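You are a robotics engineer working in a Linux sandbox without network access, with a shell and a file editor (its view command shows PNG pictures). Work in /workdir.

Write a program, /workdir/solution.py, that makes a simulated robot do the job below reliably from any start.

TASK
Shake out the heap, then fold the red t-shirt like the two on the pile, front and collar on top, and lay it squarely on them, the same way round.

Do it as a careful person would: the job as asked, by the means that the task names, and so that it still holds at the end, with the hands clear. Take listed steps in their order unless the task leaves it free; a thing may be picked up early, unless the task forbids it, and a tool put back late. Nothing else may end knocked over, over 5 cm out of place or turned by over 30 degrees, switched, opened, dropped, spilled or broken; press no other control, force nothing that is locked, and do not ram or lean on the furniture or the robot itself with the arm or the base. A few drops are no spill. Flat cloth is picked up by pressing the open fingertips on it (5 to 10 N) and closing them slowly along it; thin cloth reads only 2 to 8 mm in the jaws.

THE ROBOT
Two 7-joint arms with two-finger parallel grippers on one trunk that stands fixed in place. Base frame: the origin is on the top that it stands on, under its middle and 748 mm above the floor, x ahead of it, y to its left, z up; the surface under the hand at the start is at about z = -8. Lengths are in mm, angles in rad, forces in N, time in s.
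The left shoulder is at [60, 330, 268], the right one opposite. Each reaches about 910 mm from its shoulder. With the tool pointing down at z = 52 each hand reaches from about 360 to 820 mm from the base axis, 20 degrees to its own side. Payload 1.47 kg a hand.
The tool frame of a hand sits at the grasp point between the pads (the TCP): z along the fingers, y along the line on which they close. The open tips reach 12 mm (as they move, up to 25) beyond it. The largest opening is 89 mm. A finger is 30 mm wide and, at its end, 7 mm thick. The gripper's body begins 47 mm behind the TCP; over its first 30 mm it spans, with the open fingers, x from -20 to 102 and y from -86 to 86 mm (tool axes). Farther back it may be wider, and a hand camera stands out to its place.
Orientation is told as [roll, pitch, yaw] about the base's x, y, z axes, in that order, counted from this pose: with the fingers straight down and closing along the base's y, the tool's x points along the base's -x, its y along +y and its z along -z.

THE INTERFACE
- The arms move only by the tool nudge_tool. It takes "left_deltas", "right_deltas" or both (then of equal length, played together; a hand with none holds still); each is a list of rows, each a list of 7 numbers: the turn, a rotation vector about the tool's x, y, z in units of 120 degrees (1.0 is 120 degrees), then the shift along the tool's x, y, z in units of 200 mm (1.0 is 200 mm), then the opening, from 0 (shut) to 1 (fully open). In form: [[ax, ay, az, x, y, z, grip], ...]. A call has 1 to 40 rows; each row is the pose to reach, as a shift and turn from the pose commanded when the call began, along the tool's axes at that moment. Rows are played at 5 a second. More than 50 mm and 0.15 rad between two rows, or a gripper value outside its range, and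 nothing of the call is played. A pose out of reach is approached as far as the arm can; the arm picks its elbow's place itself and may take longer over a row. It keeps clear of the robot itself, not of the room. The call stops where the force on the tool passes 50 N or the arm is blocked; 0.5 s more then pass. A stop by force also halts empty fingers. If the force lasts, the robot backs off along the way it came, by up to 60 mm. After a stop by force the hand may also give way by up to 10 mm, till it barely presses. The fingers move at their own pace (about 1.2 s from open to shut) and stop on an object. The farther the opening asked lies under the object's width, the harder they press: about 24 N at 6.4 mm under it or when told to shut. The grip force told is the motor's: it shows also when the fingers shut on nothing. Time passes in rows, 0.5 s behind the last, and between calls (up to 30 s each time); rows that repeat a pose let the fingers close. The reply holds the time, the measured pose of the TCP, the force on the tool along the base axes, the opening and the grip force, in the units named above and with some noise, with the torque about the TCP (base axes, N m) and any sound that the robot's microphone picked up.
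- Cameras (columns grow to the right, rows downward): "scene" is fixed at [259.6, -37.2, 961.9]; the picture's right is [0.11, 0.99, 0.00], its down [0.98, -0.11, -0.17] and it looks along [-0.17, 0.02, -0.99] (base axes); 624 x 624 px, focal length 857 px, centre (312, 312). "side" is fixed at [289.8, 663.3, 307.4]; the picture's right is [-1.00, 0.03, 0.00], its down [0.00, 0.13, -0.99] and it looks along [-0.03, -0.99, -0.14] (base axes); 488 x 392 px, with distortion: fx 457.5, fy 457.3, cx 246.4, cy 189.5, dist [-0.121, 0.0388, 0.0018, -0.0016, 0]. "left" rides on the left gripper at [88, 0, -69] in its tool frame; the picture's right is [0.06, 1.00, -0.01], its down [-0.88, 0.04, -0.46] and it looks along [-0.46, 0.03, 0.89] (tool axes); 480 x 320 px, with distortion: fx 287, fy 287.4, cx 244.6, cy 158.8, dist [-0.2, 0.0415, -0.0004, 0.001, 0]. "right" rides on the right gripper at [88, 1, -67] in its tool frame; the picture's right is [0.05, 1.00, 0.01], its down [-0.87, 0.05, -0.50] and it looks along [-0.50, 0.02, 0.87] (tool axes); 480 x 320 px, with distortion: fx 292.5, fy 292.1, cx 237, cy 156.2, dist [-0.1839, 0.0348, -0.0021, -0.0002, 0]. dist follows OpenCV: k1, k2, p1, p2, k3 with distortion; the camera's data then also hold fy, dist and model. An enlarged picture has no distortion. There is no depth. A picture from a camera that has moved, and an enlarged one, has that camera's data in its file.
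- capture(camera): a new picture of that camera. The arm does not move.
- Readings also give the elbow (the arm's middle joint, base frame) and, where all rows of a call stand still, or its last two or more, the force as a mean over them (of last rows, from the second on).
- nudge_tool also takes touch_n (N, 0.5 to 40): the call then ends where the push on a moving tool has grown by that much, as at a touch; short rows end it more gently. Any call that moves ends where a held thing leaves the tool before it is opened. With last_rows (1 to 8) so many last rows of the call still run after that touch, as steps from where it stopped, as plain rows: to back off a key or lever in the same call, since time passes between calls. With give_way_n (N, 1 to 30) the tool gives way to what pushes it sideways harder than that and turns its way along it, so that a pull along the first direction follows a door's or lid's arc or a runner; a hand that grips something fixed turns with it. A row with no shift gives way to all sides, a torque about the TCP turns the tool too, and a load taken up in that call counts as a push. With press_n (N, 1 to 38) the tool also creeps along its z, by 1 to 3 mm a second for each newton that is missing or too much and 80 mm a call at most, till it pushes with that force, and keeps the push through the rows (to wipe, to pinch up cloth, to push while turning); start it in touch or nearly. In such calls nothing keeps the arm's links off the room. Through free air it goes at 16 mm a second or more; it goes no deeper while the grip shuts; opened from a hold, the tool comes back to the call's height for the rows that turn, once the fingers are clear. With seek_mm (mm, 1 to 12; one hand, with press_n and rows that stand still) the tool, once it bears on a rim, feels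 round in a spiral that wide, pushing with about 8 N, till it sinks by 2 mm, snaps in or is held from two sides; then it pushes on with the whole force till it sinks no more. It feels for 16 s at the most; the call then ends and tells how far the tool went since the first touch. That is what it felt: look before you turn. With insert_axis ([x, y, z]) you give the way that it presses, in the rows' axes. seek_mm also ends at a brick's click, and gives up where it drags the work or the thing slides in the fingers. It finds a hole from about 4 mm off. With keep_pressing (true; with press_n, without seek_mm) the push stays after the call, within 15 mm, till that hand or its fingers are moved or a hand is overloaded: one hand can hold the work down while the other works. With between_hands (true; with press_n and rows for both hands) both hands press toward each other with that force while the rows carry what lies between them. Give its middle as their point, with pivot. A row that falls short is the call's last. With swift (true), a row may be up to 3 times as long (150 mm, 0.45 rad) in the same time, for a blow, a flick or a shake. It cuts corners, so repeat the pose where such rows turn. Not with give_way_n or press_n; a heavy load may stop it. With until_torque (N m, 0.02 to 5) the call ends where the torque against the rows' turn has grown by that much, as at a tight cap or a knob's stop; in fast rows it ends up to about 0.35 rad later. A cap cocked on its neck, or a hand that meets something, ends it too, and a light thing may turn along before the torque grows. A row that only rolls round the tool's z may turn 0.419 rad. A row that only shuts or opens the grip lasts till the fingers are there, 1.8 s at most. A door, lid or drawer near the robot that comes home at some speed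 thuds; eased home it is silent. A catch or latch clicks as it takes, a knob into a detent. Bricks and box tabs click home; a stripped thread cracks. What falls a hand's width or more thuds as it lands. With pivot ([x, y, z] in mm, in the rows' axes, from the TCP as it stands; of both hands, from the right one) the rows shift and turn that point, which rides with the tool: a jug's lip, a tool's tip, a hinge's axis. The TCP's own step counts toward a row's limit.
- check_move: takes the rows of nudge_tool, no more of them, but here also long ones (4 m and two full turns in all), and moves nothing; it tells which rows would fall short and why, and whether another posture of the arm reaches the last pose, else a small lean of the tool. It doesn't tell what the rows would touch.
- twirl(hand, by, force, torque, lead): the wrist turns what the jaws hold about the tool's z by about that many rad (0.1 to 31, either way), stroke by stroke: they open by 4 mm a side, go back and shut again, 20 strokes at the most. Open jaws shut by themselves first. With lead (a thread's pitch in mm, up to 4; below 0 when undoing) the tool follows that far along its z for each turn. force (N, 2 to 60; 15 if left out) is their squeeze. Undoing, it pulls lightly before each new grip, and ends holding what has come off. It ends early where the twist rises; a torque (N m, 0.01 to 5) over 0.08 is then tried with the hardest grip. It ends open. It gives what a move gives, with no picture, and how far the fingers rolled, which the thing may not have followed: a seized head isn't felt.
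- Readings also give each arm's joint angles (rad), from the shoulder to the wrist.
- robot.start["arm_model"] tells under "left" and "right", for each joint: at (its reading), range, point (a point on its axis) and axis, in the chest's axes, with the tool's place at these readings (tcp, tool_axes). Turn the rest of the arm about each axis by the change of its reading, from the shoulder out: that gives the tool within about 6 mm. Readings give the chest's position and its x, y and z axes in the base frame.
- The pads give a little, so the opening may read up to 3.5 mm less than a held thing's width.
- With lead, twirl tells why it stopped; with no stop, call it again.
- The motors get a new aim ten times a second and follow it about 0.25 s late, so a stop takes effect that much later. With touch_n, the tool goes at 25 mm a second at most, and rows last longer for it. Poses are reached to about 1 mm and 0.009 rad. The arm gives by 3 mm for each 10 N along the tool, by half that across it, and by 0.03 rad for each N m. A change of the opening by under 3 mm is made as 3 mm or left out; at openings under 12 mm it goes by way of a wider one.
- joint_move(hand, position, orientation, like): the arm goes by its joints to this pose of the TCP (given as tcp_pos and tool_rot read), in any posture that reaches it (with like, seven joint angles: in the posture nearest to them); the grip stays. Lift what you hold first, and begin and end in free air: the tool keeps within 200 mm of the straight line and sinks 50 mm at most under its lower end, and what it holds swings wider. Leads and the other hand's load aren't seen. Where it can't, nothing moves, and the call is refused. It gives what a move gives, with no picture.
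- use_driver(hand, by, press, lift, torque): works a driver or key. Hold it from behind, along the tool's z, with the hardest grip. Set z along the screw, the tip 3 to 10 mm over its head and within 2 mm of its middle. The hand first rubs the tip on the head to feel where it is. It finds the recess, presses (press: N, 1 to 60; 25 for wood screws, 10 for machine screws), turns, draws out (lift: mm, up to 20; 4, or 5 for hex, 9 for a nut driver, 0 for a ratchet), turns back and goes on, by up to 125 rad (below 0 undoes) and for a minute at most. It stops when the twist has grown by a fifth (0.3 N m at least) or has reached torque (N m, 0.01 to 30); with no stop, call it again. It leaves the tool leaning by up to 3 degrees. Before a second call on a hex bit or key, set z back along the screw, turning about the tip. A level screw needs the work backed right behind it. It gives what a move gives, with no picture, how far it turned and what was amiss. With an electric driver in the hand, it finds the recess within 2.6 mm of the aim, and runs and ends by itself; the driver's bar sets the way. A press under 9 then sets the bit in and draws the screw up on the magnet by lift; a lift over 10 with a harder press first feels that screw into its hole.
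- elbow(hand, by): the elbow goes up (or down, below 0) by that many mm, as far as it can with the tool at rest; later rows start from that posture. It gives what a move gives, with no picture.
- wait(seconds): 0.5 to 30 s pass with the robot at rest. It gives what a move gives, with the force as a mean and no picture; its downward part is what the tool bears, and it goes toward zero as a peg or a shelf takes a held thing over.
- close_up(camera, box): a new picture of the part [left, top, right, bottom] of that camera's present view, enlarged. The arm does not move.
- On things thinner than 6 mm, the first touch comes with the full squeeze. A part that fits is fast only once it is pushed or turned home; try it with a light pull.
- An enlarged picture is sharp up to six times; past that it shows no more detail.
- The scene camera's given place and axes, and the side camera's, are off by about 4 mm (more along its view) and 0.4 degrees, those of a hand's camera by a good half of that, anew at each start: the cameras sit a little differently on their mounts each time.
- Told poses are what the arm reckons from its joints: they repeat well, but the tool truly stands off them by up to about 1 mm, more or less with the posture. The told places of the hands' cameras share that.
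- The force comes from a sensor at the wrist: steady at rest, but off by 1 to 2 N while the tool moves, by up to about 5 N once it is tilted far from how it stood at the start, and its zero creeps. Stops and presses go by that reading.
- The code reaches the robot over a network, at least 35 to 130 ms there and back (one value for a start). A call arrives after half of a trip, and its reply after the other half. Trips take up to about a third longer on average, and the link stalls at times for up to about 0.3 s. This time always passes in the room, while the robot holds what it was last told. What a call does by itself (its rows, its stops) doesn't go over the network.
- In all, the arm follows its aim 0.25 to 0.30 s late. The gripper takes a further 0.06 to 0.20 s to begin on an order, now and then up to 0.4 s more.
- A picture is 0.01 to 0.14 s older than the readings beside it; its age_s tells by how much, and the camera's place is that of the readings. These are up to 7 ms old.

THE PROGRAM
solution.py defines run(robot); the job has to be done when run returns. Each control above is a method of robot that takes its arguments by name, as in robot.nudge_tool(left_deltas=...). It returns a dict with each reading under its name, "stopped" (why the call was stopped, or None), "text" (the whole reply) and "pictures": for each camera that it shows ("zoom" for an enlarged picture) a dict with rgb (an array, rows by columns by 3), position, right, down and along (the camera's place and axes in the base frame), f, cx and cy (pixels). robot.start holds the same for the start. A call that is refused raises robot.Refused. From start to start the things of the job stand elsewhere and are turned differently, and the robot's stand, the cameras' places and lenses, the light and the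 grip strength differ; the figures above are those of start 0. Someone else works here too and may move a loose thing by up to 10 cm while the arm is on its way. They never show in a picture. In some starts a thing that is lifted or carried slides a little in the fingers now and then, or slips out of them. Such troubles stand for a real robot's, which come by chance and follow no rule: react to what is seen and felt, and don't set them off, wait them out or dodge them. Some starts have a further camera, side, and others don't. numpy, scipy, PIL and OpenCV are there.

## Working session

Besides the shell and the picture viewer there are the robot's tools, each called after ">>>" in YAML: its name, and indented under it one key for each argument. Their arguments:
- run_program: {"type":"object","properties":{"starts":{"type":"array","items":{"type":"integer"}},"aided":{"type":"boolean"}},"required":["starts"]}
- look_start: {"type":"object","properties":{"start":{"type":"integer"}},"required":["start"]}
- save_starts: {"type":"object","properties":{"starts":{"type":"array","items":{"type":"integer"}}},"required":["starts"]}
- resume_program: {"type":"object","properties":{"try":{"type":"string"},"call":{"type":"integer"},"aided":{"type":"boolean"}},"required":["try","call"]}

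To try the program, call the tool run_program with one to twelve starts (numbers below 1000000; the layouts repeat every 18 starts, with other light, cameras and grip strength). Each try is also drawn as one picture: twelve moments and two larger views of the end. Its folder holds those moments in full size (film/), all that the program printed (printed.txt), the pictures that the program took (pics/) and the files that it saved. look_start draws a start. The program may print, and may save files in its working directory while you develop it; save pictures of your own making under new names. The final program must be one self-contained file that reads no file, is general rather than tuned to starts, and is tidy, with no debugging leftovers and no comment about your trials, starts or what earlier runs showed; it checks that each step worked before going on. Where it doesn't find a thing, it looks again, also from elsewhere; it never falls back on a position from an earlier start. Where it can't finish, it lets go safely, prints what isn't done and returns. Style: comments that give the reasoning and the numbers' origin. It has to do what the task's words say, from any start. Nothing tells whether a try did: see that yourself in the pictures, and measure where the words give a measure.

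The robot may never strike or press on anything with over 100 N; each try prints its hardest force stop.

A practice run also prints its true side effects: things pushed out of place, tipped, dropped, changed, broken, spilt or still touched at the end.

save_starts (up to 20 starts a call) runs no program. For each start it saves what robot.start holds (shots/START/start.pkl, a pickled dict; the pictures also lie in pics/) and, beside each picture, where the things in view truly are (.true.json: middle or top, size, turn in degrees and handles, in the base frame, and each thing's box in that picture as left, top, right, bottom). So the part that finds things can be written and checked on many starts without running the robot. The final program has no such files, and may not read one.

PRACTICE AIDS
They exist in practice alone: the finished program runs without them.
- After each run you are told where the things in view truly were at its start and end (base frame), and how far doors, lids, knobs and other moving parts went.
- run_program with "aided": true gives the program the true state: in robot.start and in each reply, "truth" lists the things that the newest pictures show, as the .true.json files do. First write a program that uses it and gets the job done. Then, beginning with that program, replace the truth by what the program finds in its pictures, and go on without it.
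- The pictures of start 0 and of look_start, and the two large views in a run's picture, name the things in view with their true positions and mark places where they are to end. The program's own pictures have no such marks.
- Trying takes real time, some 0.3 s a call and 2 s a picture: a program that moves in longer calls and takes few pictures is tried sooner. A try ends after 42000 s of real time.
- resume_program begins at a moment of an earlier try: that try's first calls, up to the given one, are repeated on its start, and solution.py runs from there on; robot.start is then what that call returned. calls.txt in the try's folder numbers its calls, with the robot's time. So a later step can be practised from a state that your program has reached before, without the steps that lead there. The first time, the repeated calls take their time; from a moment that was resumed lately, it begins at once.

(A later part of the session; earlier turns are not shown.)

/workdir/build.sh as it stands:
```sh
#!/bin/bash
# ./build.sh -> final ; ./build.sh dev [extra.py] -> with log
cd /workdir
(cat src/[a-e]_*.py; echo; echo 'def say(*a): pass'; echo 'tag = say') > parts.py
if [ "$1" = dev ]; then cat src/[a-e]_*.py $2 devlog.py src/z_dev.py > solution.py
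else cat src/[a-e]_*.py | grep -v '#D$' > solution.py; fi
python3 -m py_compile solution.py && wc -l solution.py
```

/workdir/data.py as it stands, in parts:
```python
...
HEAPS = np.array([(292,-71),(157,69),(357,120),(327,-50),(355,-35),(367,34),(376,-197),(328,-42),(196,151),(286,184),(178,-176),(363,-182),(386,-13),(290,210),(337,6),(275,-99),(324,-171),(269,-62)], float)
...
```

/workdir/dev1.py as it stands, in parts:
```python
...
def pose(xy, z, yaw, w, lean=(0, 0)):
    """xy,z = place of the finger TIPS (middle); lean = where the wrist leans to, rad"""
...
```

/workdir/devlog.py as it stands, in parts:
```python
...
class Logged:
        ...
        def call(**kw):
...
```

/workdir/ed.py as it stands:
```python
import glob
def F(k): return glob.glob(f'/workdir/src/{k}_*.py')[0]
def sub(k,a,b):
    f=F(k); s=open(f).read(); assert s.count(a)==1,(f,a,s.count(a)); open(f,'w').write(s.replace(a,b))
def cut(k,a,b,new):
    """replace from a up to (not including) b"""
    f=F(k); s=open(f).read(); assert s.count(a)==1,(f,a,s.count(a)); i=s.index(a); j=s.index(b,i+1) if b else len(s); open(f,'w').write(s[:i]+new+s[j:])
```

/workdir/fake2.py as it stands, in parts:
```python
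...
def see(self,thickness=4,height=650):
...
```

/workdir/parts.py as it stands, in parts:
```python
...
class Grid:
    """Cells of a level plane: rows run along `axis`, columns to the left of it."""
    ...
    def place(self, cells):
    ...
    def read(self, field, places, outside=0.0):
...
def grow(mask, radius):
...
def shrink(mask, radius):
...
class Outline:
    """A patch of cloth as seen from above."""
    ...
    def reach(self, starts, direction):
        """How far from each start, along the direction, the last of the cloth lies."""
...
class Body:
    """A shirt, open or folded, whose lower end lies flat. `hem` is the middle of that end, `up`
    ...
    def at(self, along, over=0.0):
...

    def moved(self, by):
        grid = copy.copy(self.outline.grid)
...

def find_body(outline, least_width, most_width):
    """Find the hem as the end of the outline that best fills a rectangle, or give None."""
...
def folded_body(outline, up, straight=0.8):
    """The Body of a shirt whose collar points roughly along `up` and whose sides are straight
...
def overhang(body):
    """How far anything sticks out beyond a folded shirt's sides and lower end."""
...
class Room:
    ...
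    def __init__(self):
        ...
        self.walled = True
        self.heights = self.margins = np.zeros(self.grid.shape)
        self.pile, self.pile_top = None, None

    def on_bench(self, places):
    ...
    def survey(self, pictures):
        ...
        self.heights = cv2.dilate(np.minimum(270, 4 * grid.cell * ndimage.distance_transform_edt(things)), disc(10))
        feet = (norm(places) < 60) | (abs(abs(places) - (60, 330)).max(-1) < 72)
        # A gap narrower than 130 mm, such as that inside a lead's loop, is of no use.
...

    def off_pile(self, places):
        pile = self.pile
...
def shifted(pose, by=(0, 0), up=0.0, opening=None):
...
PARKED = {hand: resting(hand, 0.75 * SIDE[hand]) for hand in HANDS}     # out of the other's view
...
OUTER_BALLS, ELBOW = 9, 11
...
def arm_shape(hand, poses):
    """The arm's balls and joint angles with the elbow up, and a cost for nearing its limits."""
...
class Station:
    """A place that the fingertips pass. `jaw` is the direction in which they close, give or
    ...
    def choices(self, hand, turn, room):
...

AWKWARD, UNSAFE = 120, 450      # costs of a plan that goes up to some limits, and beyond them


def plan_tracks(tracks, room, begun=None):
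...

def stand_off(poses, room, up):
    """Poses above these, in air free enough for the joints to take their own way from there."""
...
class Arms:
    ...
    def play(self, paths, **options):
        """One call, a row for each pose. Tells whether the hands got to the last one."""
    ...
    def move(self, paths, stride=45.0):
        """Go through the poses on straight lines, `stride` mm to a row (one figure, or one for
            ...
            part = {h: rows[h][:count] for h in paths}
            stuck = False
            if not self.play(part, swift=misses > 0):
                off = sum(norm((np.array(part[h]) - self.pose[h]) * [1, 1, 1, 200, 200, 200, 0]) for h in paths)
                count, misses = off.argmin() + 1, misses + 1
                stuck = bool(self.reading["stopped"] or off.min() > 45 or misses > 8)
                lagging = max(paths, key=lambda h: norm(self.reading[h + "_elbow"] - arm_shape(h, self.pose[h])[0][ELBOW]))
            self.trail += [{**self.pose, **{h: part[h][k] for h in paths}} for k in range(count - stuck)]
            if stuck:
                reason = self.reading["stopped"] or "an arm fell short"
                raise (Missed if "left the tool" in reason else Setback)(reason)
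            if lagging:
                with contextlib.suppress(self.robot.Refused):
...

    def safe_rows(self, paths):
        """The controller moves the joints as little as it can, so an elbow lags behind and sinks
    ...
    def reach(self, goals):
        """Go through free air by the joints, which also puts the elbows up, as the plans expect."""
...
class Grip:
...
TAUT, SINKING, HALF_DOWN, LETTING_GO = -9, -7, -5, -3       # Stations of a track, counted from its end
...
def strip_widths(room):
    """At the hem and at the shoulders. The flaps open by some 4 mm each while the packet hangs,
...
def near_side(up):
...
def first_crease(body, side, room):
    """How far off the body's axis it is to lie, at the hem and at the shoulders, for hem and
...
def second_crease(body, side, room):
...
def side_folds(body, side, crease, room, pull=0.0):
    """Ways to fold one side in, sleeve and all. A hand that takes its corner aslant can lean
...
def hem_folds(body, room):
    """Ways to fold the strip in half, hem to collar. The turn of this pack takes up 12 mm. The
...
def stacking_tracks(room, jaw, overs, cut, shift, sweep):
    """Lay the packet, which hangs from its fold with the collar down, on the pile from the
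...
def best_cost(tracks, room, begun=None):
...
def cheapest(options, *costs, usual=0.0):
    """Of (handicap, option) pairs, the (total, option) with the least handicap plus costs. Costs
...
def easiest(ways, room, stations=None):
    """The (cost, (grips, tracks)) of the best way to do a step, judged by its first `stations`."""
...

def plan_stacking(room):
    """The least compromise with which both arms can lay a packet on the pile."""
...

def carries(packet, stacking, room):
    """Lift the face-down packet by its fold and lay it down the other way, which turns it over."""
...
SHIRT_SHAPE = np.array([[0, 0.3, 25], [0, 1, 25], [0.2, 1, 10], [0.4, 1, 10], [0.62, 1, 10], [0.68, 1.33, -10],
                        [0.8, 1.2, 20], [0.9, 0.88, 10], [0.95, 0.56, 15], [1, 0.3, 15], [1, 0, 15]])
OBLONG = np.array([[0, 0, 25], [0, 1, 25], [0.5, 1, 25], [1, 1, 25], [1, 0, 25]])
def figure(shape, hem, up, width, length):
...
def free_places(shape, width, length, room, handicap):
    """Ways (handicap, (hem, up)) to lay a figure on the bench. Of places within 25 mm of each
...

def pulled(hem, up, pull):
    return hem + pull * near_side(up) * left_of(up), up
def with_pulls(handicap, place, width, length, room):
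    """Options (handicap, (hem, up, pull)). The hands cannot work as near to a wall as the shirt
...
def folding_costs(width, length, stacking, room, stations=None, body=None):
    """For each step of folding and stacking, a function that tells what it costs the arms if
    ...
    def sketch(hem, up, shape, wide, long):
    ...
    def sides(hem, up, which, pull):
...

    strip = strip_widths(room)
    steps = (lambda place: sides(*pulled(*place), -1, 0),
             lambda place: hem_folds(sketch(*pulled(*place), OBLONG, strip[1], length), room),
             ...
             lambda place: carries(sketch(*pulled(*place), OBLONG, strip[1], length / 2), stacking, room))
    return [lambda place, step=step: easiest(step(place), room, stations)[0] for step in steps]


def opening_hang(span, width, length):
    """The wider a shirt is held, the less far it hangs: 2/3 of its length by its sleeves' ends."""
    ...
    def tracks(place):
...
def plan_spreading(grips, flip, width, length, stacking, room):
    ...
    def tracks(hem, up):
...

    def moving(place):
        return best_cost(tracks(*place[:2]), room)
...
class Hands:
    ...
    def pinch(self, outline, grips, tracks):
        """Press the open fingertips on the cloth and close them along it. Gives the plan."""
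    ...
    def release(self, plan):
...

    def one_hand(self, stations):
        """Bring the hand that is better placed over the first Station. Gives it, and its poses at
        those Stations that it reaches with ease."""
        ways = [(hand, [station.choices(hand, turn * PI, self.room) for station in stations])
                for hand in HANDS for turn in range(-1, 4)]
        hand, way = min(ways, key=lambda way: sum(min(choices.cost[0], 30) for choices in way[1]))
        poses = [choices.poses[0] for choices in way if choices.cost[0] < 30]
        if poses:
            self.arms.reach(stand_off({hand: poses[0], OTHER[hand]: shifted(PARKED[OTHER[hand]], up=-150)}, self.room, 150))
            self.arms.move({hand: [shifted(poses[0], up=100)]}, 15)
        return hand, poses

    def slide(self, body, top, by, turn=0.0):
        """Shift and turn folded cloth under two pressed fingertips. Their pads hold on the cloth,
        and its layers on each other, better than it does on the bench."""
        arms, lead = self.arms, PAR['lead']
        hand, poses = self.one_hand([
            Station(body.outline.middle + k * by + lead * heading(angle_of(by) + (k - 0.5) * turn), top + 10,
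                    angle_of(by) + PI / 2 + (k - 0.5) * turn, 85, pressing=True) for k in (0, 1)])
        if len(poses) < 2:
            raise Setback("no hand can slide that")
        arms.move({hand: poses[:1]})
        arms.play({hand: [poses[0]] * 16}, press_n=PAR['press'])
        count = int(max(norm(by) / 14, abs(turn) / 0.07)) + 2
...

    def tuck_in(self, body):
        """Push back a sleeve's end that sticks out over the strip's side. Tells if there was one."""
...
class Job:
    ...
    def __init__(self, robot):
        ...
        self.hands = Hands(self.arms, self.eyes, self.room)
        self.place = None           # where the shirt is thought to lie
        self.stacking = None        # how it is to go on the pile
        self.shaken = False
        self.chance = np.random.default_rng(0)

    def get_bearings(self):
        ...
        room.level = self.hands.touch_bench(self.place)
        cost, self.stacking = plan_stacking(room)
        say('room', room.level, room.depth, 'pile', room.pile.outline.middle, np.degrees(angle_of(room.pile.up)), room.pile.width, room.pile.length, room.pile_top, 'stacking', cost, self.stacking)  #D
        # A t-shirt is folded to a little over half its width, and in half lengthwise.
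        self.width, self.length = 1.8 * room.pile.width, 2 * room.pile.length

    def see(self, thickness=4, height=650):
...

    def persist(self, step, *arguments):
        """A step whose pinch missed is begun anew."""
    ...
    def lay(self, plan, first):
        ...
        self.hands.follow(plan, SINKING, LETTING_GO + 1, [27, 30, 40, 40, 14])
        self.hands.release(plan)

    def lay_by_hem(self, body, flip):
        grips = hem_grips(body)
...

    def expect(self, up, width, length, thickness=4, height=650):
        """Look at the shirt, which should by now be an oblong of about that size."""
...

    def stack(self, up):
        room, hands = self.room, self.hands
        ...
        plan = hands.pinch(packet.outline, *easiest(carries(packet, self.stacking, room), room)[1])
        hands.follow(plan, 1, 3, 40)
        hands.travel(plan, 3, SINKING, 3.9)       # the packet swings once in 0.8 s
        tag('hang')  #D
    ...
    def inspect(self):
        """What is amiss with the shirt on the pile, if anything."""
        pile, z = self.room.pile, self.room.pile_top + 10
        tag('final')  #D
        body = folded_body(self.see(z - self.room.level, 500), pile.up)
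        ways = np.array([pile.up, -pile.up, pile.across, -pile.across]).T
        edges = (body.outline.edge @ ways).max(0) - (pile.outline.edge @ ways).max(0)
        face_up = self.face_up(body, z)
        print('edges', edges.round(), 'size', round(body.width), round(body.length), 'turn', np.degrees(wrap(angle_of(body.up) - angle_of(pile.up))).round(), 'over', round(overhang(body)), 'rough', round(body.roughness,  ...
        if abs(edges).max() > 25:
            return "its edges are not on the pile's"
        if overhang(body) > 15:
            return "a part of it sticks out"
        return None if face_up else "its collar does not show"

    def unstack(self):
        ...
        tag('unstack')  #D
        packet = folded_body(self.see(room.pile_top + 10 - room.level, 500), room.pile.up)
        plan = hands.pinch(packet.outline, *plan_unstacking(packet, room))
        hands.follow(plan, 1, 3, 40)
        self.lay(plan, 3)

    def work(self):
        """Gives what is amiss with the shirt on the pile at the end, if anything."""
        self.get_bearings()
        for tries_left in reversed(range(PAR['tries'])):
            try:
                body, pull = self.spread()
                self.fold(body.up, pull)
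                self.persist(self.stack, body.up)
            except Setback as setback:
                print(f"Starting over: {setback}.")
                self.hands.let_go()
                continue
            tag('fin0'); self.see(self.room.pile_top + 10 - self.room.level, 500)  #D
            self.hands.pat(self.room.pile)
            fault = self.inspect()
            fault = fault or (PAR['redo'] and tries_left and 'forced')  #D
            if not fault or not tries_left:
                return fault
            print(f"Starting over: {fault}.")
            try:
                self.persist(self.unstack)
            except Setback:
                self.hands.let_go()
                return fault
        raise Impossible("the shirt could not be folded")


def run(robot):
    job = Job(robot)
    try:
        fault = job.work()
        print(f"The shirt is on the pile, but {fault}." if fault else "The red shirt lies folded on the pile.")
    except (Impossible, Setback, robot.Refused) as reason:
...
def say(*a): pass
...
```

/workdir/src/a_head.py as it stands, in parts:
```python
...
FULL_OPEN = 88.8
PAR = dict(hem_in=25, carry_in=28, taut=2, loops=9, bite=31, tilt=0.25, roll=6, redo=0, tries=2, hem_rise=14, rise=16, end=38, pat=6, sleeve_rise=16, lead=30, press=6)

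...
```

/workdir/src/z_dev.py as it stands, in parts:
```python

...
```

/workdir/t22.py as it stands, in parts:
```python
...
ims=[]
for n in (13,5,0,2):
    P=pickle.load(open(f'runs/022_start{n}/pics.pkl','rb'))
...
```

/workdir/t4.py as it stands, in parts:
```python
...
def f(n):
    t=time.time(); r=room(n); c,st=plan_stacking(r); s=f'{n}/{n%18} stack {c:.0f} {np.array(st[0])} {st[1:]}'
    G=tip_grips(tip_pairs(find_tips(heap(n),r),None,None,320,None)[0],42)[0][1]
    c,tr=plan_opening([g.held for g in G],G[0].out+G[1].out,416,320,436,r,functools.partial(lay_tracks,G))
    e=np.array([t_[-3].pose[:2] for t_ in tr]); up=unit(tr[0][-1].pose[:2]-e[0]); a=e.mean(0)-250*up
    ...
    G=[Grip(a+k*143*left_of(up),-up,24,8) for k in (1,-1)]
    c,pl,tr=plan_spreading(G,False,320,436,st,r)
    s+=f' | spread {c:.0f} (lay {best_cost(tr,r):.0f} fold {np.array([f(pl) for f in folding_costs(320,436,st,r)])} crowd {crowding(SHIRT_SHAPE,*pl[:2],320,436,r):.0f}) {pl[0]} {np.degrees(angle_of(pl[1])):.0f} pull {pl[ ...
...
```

View /workdir/tmp/a.png

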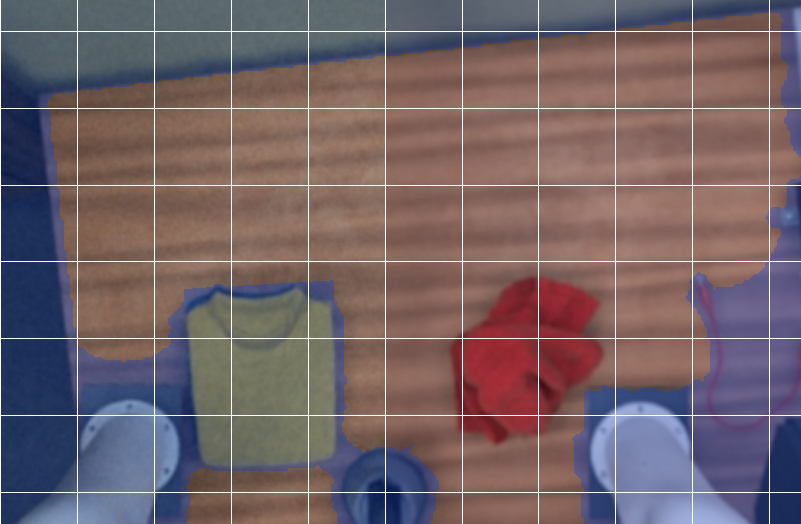

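```bash
cd /workdir && sed -i "s/(13,5,0,2)/(5,0,12,15)/" t22.py && OMP_NUM_THREADS=1 python3 t22.py && echo ok
```

```text
ok
```

View /workdir/tmp/a.png

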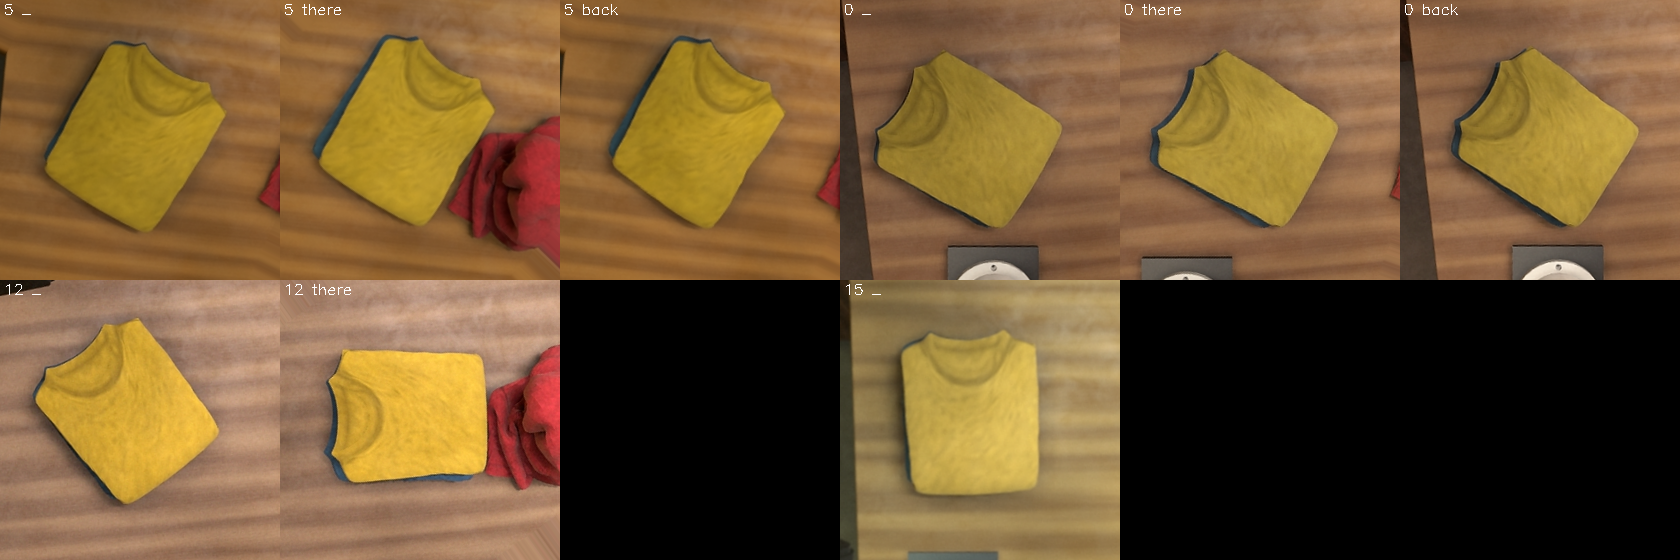

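```bash
cd /workdir && cp -r src tmp/src_022 && cat > tmp/e1.py <<'EOF'
from ed import *
cut('b','    def moved(self, by):','def find_body','''    def moved(self, by, turn=0.0):
        """The same, shifted and turned about its middle."""
        grid, middle, axes = copy.copy(self.outline.grid), self.outline.middle, heading(turn + np.array([0, PI / 2]))
        grid.origin, hem = (np.array([grid.origin, self.hem]) - middle) @ axes + middle + by
        grid.axes = grid.axes @ axes
        return Body(Outline(grid, self.outline.mask), hem, self.up @ axes, self.width)


''')
sub('b','''        self.heights = self.margins = np.zeros(self.grid.shape)
''','''        self.free = self.heights = self.margins = np.zeros(self.grid.shape)
''')
cut('b','        feet = (norm(places) < 60)','    def off_pile','''        self.free = free

    def set_pile(self, pile, top):
        """The pile is kept apart from the map of the bench, since it may be moved."""
        grid, places = self.grid, self.grid.places()
        self.pile, self.pile_top = pile, top
        self.heights = self.heights * (norm(places - pile.outline.middle) > 300)
        self.free = self.free | (self.off_pile(places) < 40)      # with its shadow and what it hides
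        feet = (norm(places) < 60) | (abs(abs(places) - (60, 330)).max(-1) < 72)
        # A gap narrower than 130 mm, such as that inside a lead's loop, is of no use.
        free = self.free & grow(shrink(self.free, 65 / grid.cell), 85 / grid.cell) & ~feet & self.on_bench(places)
        self.margins = grid.cell * (ndimage.distance_transform_edt(free) - ndimage.distance_transform_edt(~free))

''')
# harmless stop
sub('c','''            stuck = False
            if not self.play(part, swift=misses > 0):
                off = sum(norm((np.array(part[h]) - self.pose[h]) * [1, 1, 1, 200, 200, 200, 0]) for h in paths)
                count, misses = off.argmin() + 1, misses + 1
                stuck = bool(self.reading["stopped"] or off.min() > 45 or misses > 8)
                lagging = max(paths, key=lambda h: norm(self.reading[h + "_elbow"] - arm_shape(h, self.pose[h])[0][ELBOW]))
            self.trail += [{**self.pose, **{h: part[h][k] for h in paths}} for k in range(count - stuck)]
            if stuck:
                reason = self.reading["stopped"] or "an arm fell short"
                raise (Missed if "left the tool" in reason else Setback)(reason)
''','''            trouble = None
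            if not self.play(part, swift=misses > 0):
                off = sum(norm((np.array(part[h]) - self.pose[h]) * [1, 1, 1, 200, 200, 200, 0]) for h in paths)
                count, misses = off.argmin() + 1, misses + 1
                trouble = self.trouble() or (Setback("an arm fell short") if off.min() > 45 or misses > 8 else None)
                lagging = max(paths, key=lambda h: norm(self.reading[h + "_elbow"] - arm_shape(h, self.pose[h])[0][ELBOW]))
            self.trail += [{**self.pose, **{h: part[h][k] for h in paths}} for k in range(count - bool(trouble))]
            if trouble:
                raise trouble
''')
sub('c','''    def safe_rows(self, paths):''','''    def trouble(self):
        """What stopped the last call. Cloth that was only pressed on also counts as held, so its
        leaving open fingers is no trouble."""
        reason = self.reading["stopped"]
        if reason and "left the tool" in reason:
            return Missed(reason) if min(pose[6] for pose in self.pose.values()) == 0 else None
        return reason and Setback(reason)

    def safe_rows(self, paths):''')
sub('c','''def stand_off(poses, room, up):''','''def single_handed(stations, room):
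    """The hand that is better placed for these Stations, and its poses at those that it reaches
    with ease."""
    ways = [(hand, [station.choices(hand, turn * PI, room) for station in stations]) for hand in HANDS for turn in range(-1, 4)]
    hand, way = min(ways, key=lambda way: sum(min(choices.cost[0], 30) for choices in way[1]))
    return hand, [choices.poses[0] for choices in way if choices.cost[0] < 30]


def stand_off(poses, room, up):''')
# planning
sub('d','''def pulled(hem, up, pull):''','''def sliding(body, top, by, turn):
    """The Stations between which two pressed fingertips shift and turn folded cloth. They bear
    ahead of its middle, since cloth can be pulled but not pushed."""
    return [Station(body.outline.middle + k * by + PAR['lead'] * heading(angle_of(by) + (k - 0.5) * turn), top + 10,
                    angle_of(by) + PI / 2 + (k - 0.5) * turn, 85, pressing=True) for k in (0, 0.5, 1)]


def plan_sliding(body, top, turns, margin, use, room):
    """The cheapest (cost, (by, turn)) of sliding a folded shirt through the free `margin` to a
    place where it can be put to `use`."""
    shifts, options = Grid((0, 0), 300, 20.0).places().reshape(-1, 2), []
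    for turn in turns:
        costs = norm(shifts) / 3 + 40 * abs(turn)
        for k in (0.25, 0.5, 0.75, 1):
            up = heading(angle_of(body.up) + k * turn)
            rims = figure(OBLONG, body.outline.middle + k * shifts - up * body.length / 2, up, body.width, body.length)
            costs = costs + excess(20 * k - margin(rims), 4).sum(-1)
        options += [(cost, (by, turn)) for cost, by in zip(costs, shifts) if cost < UNSAFE or not by.any()]
    return cheapest(options, lambda way: UNSAFE * (3 - len(single_handed(sliding(body, top, *way), room)[1])),
                    lambda way: use(body.moved(*way)), usual=15)


def plan_fetching(shirt_middle, room):
    """The shift that brings the pile within reach of both hands. Heap and packet are under
    300 mm across."""
    def stacking_cost(pile):
        then = copy.copy(room)
        then.pile = pile
        return best_cost(stacking_tracks(then, angle_of(pile.up), *stackings(then)[0][1]), then)

    def margin(places):
        return np.minimum(room.grid.read(room.margins, places, -99), norm(places - shirt_middle) - 150)

    cost, (by, _) = plan_sliding(room.pile, room.pile_top, [0.0], margin, stacking_cost, room)
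    say('fetching', cost, by)  #D
    if cost > UNSAFE:
        raise Impossible("the pile cannot be reached with both hands")
    return by


SLIDING = 200       # what it costs to slide the packet to where it can be carried from


def pulled(hem, up, pull):''')
cut('d','def plan_stacking(room):','def carries','''def stackings(room):
    """Ways (handicap, (overs, cut, shift, sweep)) to lay a packet on the pile, the best first."""
    wide = room.pile.width / 2 - PAR['carry_in']
    return [((a + b) / 3 + excess(cut, 7) + abs(shift) + (40 - sweep) / 3, ((wide - a, b - wide), cut, shift, sweep))
            for a, b, cut, shift, sweep in itertools.product((0, 18), (0, 18), (0, 14, 28), (0, 8, -8), (40, 30, 20))]


def plan_stacking(room):
    return cheapest(stackings(room), lambda option: best_cost(stacking_tracks(room, angle_of(room.pile.up), *option), room))


''')
sub('d','''    return [lambda place, step=step: easiest(step(place), room, stations)[0] for step in steps]''',
'''    return [lambda place, step=step, most=most: min(easiest(step(place), room, stations)[0], most)
            for step, most in zip(steps, (np.inf, np.inf, np.inf, SLIDING))]''')
# hands
cut('e','    def one_hand(self, stations):','    def tuck_in','''    def one_hand(self, stations):
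        """Bring a hand over the first of the Stations that it reaches. Gives it and its poses."""
        hand, poses = single_handed(stations, self.room)
        if poses:
            self.arms.reach(stand_off({hand: poses[0], OTHER[hand]: shifted(PARKED[OTHER[hand]], up=-150)}, self.room, 150))
            self.arms.move({hand: [shifted(poses[0], up=100)]}, 15)
        return hand, poses

    def slide(self, body, top, by, turn=0.0):
        """Shift and turn folded cloth under the fingertips. Their pads hold on it, and its layers
        on each other, better than it does on the bench; a harder press would shear the layers."""
        arms, (hand, poses) = self.arms, self.one_hand(sliding(body, top, by, turn))
        if len(poses) < 3:
            raise Setback("no hand can slide the cloth that way")
        arms.move({hand: poses[:1]})
        arms.play({hand: poses[:1] * 16}, press_n=PAR['press'])
        path = np.linspace(poses[0], poses[-1], min(int(max(norm(by) / 14, abs(turn) / 0.07)) + 2, 39))
        slid = arms.play({hand: [shifted(pose, up=arms.pose[hand][2] - pose[2]) for pose in (*path, path[-1])]}, press_n=PAR['press'])
        say('slid', slid, by, turn)  #D
        arms.move({hand: [shifted(arms.pose[hand], up=60)]}, 20)
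        self.withdraw()

''')
# job
sub('e','''        self.shaken = False
        self.chance''','''        self.home = None            # the pile as it lay, if it had to be drawn in
        self.shaken = self.stacked = False
        self.chance''')
sub('e','''        cost, self.stacking = plan_stacking(room)
        say('room', room.level, room.depth, 'pile', room.pile.outline.middle, np.degrees(angle_of(room.pile.up)), room.pile.width, room.pile.length, room.pile_top, 'stacking', cost, self.stacking)  #D
        # A t-shirt is folded to a little over half its width, and in half lengthwise.
        self.width, self.length = 1.8 * room.pile.width, 2 * room.pile.length
''','''        say('room', room.level, room.depth, 'pile', room.pile.outline.middle, np.degrees(angle_of(room.pile.up)), room.pile.width, room.pile.length, room.pile_top)  #D
        # A t-shirt is folded to a little over half its width, and in half lengthwise.
        self.width, self.length = 1.8 * room.pile.width, 2 * room.pile.length
        self.fetch_pile()

    def see_pile(self, expected):
        """Look at the pile, which may have been moved."""
        top = self.room.pile_top
        self.room.set_pile(*self.eyes.pile(expected.outline.middle, top) or (expected, top))

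    def fetch_pile(self):
        """Plan the stacking. A pile that only one hand reaches has to be drawn in for it."""
        room = self.room
        for _ in range(3):
            cost, self.stacking = plan_stacking(room)
            say('stacking', cost, self.stacking)  #D
            if cost < UNSAFE:
                return
            tag('fetch')  #D
            by = plan_fetching(self.place, room)
            self.home = self.home or room.pile
            self.hands.slide(room.pile, room.pile_top, by)
            self.see_pile(room.pile.moved(by))

    def return_pile(self):
        """Slide a pile that was drawn in back to its place. It follows the hand 10 mm short."""
        room, home = self.room, self.home
        for tries_left in reversed(range(3 * bool(home))):
            tag('finback')  #D
            if self.stacked:
                uppermost = self.see_stacked()
            else:
                self.see_pile(room.pile)
                uppermost = room.pile
            by = home.outline.middle - uppermost.outline.middle
            say('from home', by, np.degrees(wrap(angle_of(home.up) - angle_of(uppermost.up))), uppermost.width, uppermost.length)  #D
            if norm(by) < 25:
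                return
            if not tries_left:
                raise Impossible("the pile is not back in its place")
            self.hands.slide(uppermost, room.pile_top + 15 * self.stacked, by)
            room.set_pile(home, room.pile_top)
            self.place = home.outline.middle
''')
sub('e','''    def persist(self, step, *arguments):''','''    def see_stacked(self):
        return folded_body(self.see(self.room.pile_top + 10 - self.room.level, 500), self.room.pile.up)

    def persist(self, step, *arguments):''')
cut('e','    def stack(self, up):','        hands.follow(plan, 1, 3, 40)\n        hands.travel(plan, 3, SINKING','''    def ready_packet(self):
        """Look at the packet and, if it cannot be carried from where it lies, slide it to a better
        place. Gives its outline and the Grips and tracks of the carry."""
        def carry(body):
            return easiest(carries(body, self.stacking, room), room)

        room = self.room
        for slides_left in reversed(range(3)):
            tag('packet')  #D
            packet = self.expect(strip_widths(room)[1], room.pile.length, 12, 500)
            cost, way = carry(packet)
            say('carry', cost)  #D
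            if cost < SLIDING or not slides_left:
                break
            least, (by, turn) = plan_sliding(packet, room.level + 18, np.linspace(-1.2, 1.2, 9), room.margin,
                                             lambda body: carry(body)[0], room)
            say('packet slide', least, by, turn)  #D
            if least > cost:
                break
            self.hands.slide(packet, room.level + 18, by, turn)
            self.place, self.up = self.place + by, heading(angle_of(packet.up) + turn)
        return packet.outline, *way

    def stack(self):
        room, hands = self.room, self.hands
        tag('pile')  #D
        self.see_pile(room.pile)
        self.fetch_pile()
        plan = hands.pinch(*self.ready_packet())
''')
sub('e','''        hands.release(plan)
        self.place = room.pile.outline.middle
''','''        hands.release(plan)
        self.place, self.stacked = room.pile.outline.middle, True
''')
sub('e','''        pile, z = self.room.pile, self.room.pile_top + 10
        tag('final')  #D
        body = folded_body(self.see(z - self.room.level, 500), pile.up)
''','''        tag('final')  #D
        pile, body = self.room.pile, self.see_stacked()
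''')
sub('e','face_up = self.face_up(body, z)\n        print','face_up = self.face_up(body, self.room.pile_top + 10)\n        print')
sub('e','''        packet = folded_body(self.see(room.pile_top + 10 - room.level, 500), room.pile.up)
''','''        packet = self.see_stacked()
''')
sub('e','''        self.lay(plan, 3)
''','''        self.lay(plan, 3)
        self.stacked = False
''')
cut('e','    def expect(self, up, width','    def ready_packet','''    def expect(self, width, length, thickness=4, height=650):
        """Look at the shirt, which should by now be an oblong of about that size."""
        outline = self.see(thickness, height)
        body = folded_body(outline, self.up, 0.8 if width < 1.1 * self.room.pile.width else 0.5)
        say('expect', width, length, 'got', body.hem, body.up, body.width, body.length, body.roughness, overhang(body))  #D
        if abs(body.width - width) > 30 or abs(body.length - length) > 35 or body.roughness > 16:
            raise Setback("a fold did not lie as it should")
        return body

    def fold_first_side(self, side, pull):
        tag('side')  #D
        body = self.expect(self.width, self.length)
        self.turn_over(body.outline, side_folds(body, side, first_crease(body, side, self.room), self.room, pull))
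        self.place = self.place + (pull - 30) * side * body.across

    def fold_second_side(self, side):
        body = self.expect((self.width + strip_widths(self.room)[1]) / 2, self.length)
        self.turn_over(body.outline, side_folds(body, side, second_crease(body, side, self.room), self.room))

    def fold_hem(self):
        tag('strip')  #D
        body = self.expect(strip_widths(self.room)[1], self.length, 7)
        for _ in range(2):
            if self.hands.tuck_in(body):
                body = self.expect(strip_widths(self.room)[1], self.length, 7)
        self.turn_over(body.outline, hem_folds(body, self.room))
        self.place = body.at(0.75 * body.length)

    def fold(self, body, pull):
        self.up = body.up
        self.persist(self.fold_first_side, near_side(body.up), pull)
        self.persist(self.fold_second_side, -near_side(body.up))
        self.persist(self.fold_hem)

''')
sub('e','''        self.place = None           # where the shirt is thought to lie
''','''        self.place = self.up = None         # where the shirt is thought to lie, and its collar to point
        self.width = self.length = None     # of its body, laid flat
''')
cut('e','    def work(self):',None,'''    def work(self):
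        for tries_left in reversed(range(PAR['tries'])):
            try:
                if self.stacking is None:
                    self.get_bearings()
                if self.stacked:
                    self.persist(self.unstack)
                self.fold(*self.spread())
                self.persist(self.stack)
                self.hands.pat(self.room.pile)
            except Setback as setback:
                print(f"Setback: {setback}.")
                self.hands.let_go()
            fault = self.inspect() if self.stacked else "the shirt is not on the pile"
            fault = fault or (PAR['redo'] and tries_left and 'forced')  #D
            if not fault:
                print("The red shirt lies folded on the pile.")
                return
            if not tries_left:
                raise Impossible(fault)
            print(f"Starting over: {fault}.")


def run(robot):
    job = Job(robot)
    for part in (job.work, job.return_pile):
        try:
            part()
        except (Impossible, Setback, robot.Refused) as reason:
            job.hands.let_go()
            print(f"The job is not done: {reason}.")
''')
sub('e','"its edges are not on the pile\'s"','"the shirt\'s edges are not on the pile\'s"')
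sub('e','"a part of it sticks out"','"a part of the shirt sticks out"')
sub('e','"its collar does not show"','"the shirt\'s collar does not show"')
EOF
PYTHONPATH=. python3 tmp/e1.py && sed -i 's/lead=30, press=6/lead=45, press=5/' src/a_head.py && ./build.sh dev var.py && OMP_NUM_THREADS=1 timeout 300 python3 fake2.py | cut -c1-150 | tail -22; python3 - <<'EOF'
import pickle
O=pickle.load(open('/workdir/tmp/ov.pkl','rb')); print(sorted((n%18,n) for n in O))
EOF
```

```text
2084 solution.py
carry 25.435543249315806
plan 25
   route right [3, 6, 6, 6, 9]
   route left [3, 6, 6, 6, 9]
drift [0. 0.]
drift [0. 0.]
pile drift [0. 0.]
pile drift [0. 0.]
   sides []
collar error 12
   sides []
collar error 12
   sides []
collar error 12
   route left [3, 6, 6, 6, 9]
   route right [3, 6, 6, 6, 9]
   route left [3, 6, 6, 9, 15]
   route right [3, 6, 6, 6, 9]
neckline 7.949345395322684 -3
edges [-18.  20.  21.  10.] size 200 224 turn -3.0 over 10 rough 7.7 True
The red shirt lies folded on the pile.
35.832595109939575
[(0, 18), (0, 36), (0, 54), (0, 72), (0, 306), (0, 324), (1, 19), (1, 37), (1, 55), (1, 73), (1, 307), (1, 325), (1, 343), (2, 20), (2, 38), (2, 74), (2, 308), (2, 326), (3, 21), (3, 219), (3, 237), (3, 345), (4, 22), (4, 40), (4, 76), (4, 94), (4, 310), (4, 346), (5, 23), (5, 41), (5, 77), (5, 311), (5, 347), (6, 24), (6, 42), (6, 60), (6, 78), (6, 96), (6, 330), (7, 25), (7, 43), (7, 61), (7, 79), (7, 97), (7, 313), (7, 331), (7, 349), (8, 26), (8, 44), (8, 62), (8, 80), (8, 314), (8, 332), (8, 350), (9, 45), (9, 63), (9, 81), (9, 315), (9, 333), (9, 351), (10, 10), (10, 64), (10, 82), (10, 316), (10, 334), (10, 352), (11, 29), (11, 47), (11, 65), (11, 83), (11, 101), (11, 317), (11, 335), (12, 30), (12, 48), (12, 66), (12, 84), (12, 102), (12, 336), (12, 354), (13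, 13), (14, 32), (14, 68), (14, 86), (14, 104), (14, 320), (14, 338), (14, 356), (15, 33), (15, 69), (15, 87), (15, 357), (16, 34), (16, 88), (16, 358), (17, 35), (17, 53), (17, 71), (17, 89), (17, 323), (17, 341)]
```

```bash
cd /workdir && python3 - <<'EOF'
s=open('t4.py').read()
s=s.replace("c,st=plan_stacking(r); s=f'","c,st=plan_stacking(r)\n    if c>UNSAFE: by=plan_fetching(np.array(HEAPS[n%18]),r); print('fetch',c,by); r.set_pile(r.pile.moved(by),r.pile_top); c,st=plan_stacking(r)\n    s=f'")
open('t4.py','w').write(s)
EOF
OMP_NUM_THREADS=1 timeout 560 python3 t4.py 13 352 335 330 351 326 343 350
```

```text
fetch 8523.06273902059 [140. -40.]
13/13 stack 45 [ 58. -58.] (0, 0, 40) | open 26 [493. 150.] 180 44s | spread 137 (lay 9 fold [ 9. 18. 14. 54.] crowd 3) [400. -78.] 90 pull 0 99s
335/11 stack 24 [ 60. -60.] (0, 0, 40) | open 21 [ 442. -202.] -170 16s | spread 237 (lay 32 fold [ 9. 51. 14. 46.] crowd 1) [498. -75.] -100 pull 30 116s
330/6 stack 25 [ 60. -60.] (0, 0, 40) | open 29 [ 492. -268.] 170 33s | spread 194 (lay 7 fold [34. 46. 11. 41.] crowd 0) [520. -53.] -130 pull 0 177s
351/9 stack 40 [ 62. -62.] (0, 0, 20) | open 18 [271. 222.] -30 20s | spread 155 (lay 5 fold [11. 17.  8. 43.] crowd 52) [243. 200.] -40 pull 0 62s
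326/2 stack 25 [ 62. -62.] (0, 0, 40) | open 10 [493.  90.] 180 19s | spread 90 (lay 6 fold [ 7. 35.  5. 34.] crowd 0) [575.  68.] -170 pull 0 36s
352/10 stack 100 [ 62. -62.] (0, 8, 20) | open 30 [ 453. -190.] 180 29s | spread 94 (lay 23 fold [  79.   33. 1124.  200.] crowd 1) [350.  28.] -90 pull 0 516s
```

```bash
cd /workdir && cat > tmp/e2.py <<'EOF'
from ed import *
cut('d','    def moving(place):',None,'''    def too_far(place):
        return dot(place[1] if flip else -place[1], grips[0].out) < -0.35      # 110 degrees cross the arms

    def moving(place):
        return 0 if too_far(place) else best_cost(tracks(*place[:2]), room)

    spots = free_places(SHIRT_SHAPE, width, length, room, lambda up: 8 + 8 * dot(up, room.pile.up) + 10 * up[1] ** 2)
    places = [option for cost, spot in spots for option in with_pulls(cost + EXTRA_STEP * too_far(spot), spot, width, length, room)]
    pinching, folding = (folding_costs(width, length, stacking, room, stations) for stations in (1, None))
    cost, place = cheapest(places, *pinching, lambda place: min(moving(place), EXTRA_STEP), *folding, usual=10)
    say('goal', cost, place)  #D
    if too_far(place) or moving(place) > EXTRA_STEP:
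        cost, place = cheapest([(cost + 100 * norm(spot[1] - place[1]), spot) for cost, spot in spots if not too_far(spot)], moving, usual=8)
    return cost, place, tracks(*place[:2])
''')
sub('d','''SLIDING = 200       # what it costs to slide the packet to where it can be carried from


''','')
sub('c','''AWKWARD, UNSAFE = 120, 450      # costs of a plan that goes up to some limits, and beyond them
''','''AWKWARD, UNSAFE = 120, 450      # costs of a plan that goes up to some limits, and beyond them
EXTRA_STEP = 150                # and of having to handle the shirt once more
''')
cut('d','    strip = strip_widths(room)\n    steps','def opening_hang','''    def cost(ways):
        return easiest(ways, room, stations)[0]

    def carrying(place):        # a packet that lies badly can be slid
        return min(cost(carries(sketch(*pulled(*place), OBLONG, strip[1], length / 2), stacking, room)), EXTRA_STEP)

    strip = strip_widths(room)
    return [lambda place: cost(sides(*pulled(*place), -1, 0)),
            lambda place: cost(hem_folds(sketch(*pulled(*place), OBLONG, strip[1], length), room)),
            lambda place: cost(sides(*place[:2], 1, place[2])), carrying]


''')
sub('e','if cost < SLIDING or','if cost < EXTRA_STEP or')
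EOF
PYTHONPATH=. python3 tmp/e2.py && ./build.sh dev var.py && sed -i 's/    c,pl,tr=plan_spreading(G,False,320,436,st,r)/    import parts; parts.say=lambda *a: a[0]=="goal" and print(n,*a); c,pl,tr=plan_spreading(G,False,320,436,st,r); pl=(*pl,0)[:3]/' t4.py && OMP_NUM_THREADS=1 timeout 560 python3 t4.py 352 335 330 343 350
```

```text
2083 solution.py
335 goal 237.2253664419274 (array([498., -75.]), array([-0., -1.]), 30)
335/11 stack 24 [ 60. -60.] (0, 0, 40) | open 21 [ 442. -202.] -170 20s | spread 237 (lay 32 fold [ 9. 51. 14. 46.] crowd 1) [498. -75.] -100 pull 30 137s
330 goal 194.28100187287316 (array([520., -53.]), array([-1., -1.]), 0)
330/6 stack 25 [ 60. -60.] (0, 0, 40) | open 29 [ 492. -268.] 170 32s | spread 194 (lay 7 fold [34. 46. 11. 41.] crowd 0) [520. -53.] -130 pull 0 165s
352 goal 442.78107979252843 (array([191.,  19.]), array([ 1., -1.]), 0)
352/10 stack 100 [ 62. -62.] (0, 8, 20) | open 30 [ 453. -190.] 180 36s | spread 94 (lay 23 fold [  79.   33. 1124.  150.] crowd 1) [350.  28.] -90 pull 0 348s
343 goal 99.295466819312 (array([ 330., -208.]), array([0., 1.]), 0)
343/1 stack 11 [ 62. -62.] (0, 0, 40) | open 22 [197.  10.] 0 34s | spread 99 (lay 15 fold [ 9. 16. 13. 19.] crowd 0) [ 330. -208.] 90 pull 0 71s
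350 goal 130.02549858960805 (array([173.,  40.]), array([1., 1.]), 0)
350/8 stack 10 [ 61. -61.] (0, 0, 40) | open 18 [287. 140.] 0 15s | spread 130 (lay 17 fold [ 4. 42.  8. 32.] crowd 0) [173.  40.] 40 pull 0 40s
```

```bash
cd /workdir && cat > var.py <<'EOF'
VAR = dict(hem_rise=[14], rise=[16], pat=[6])
PAR.update(tries=1, loops=7)
EOF
./build.sh dev var.py
```

```text
2083 solution.py
```

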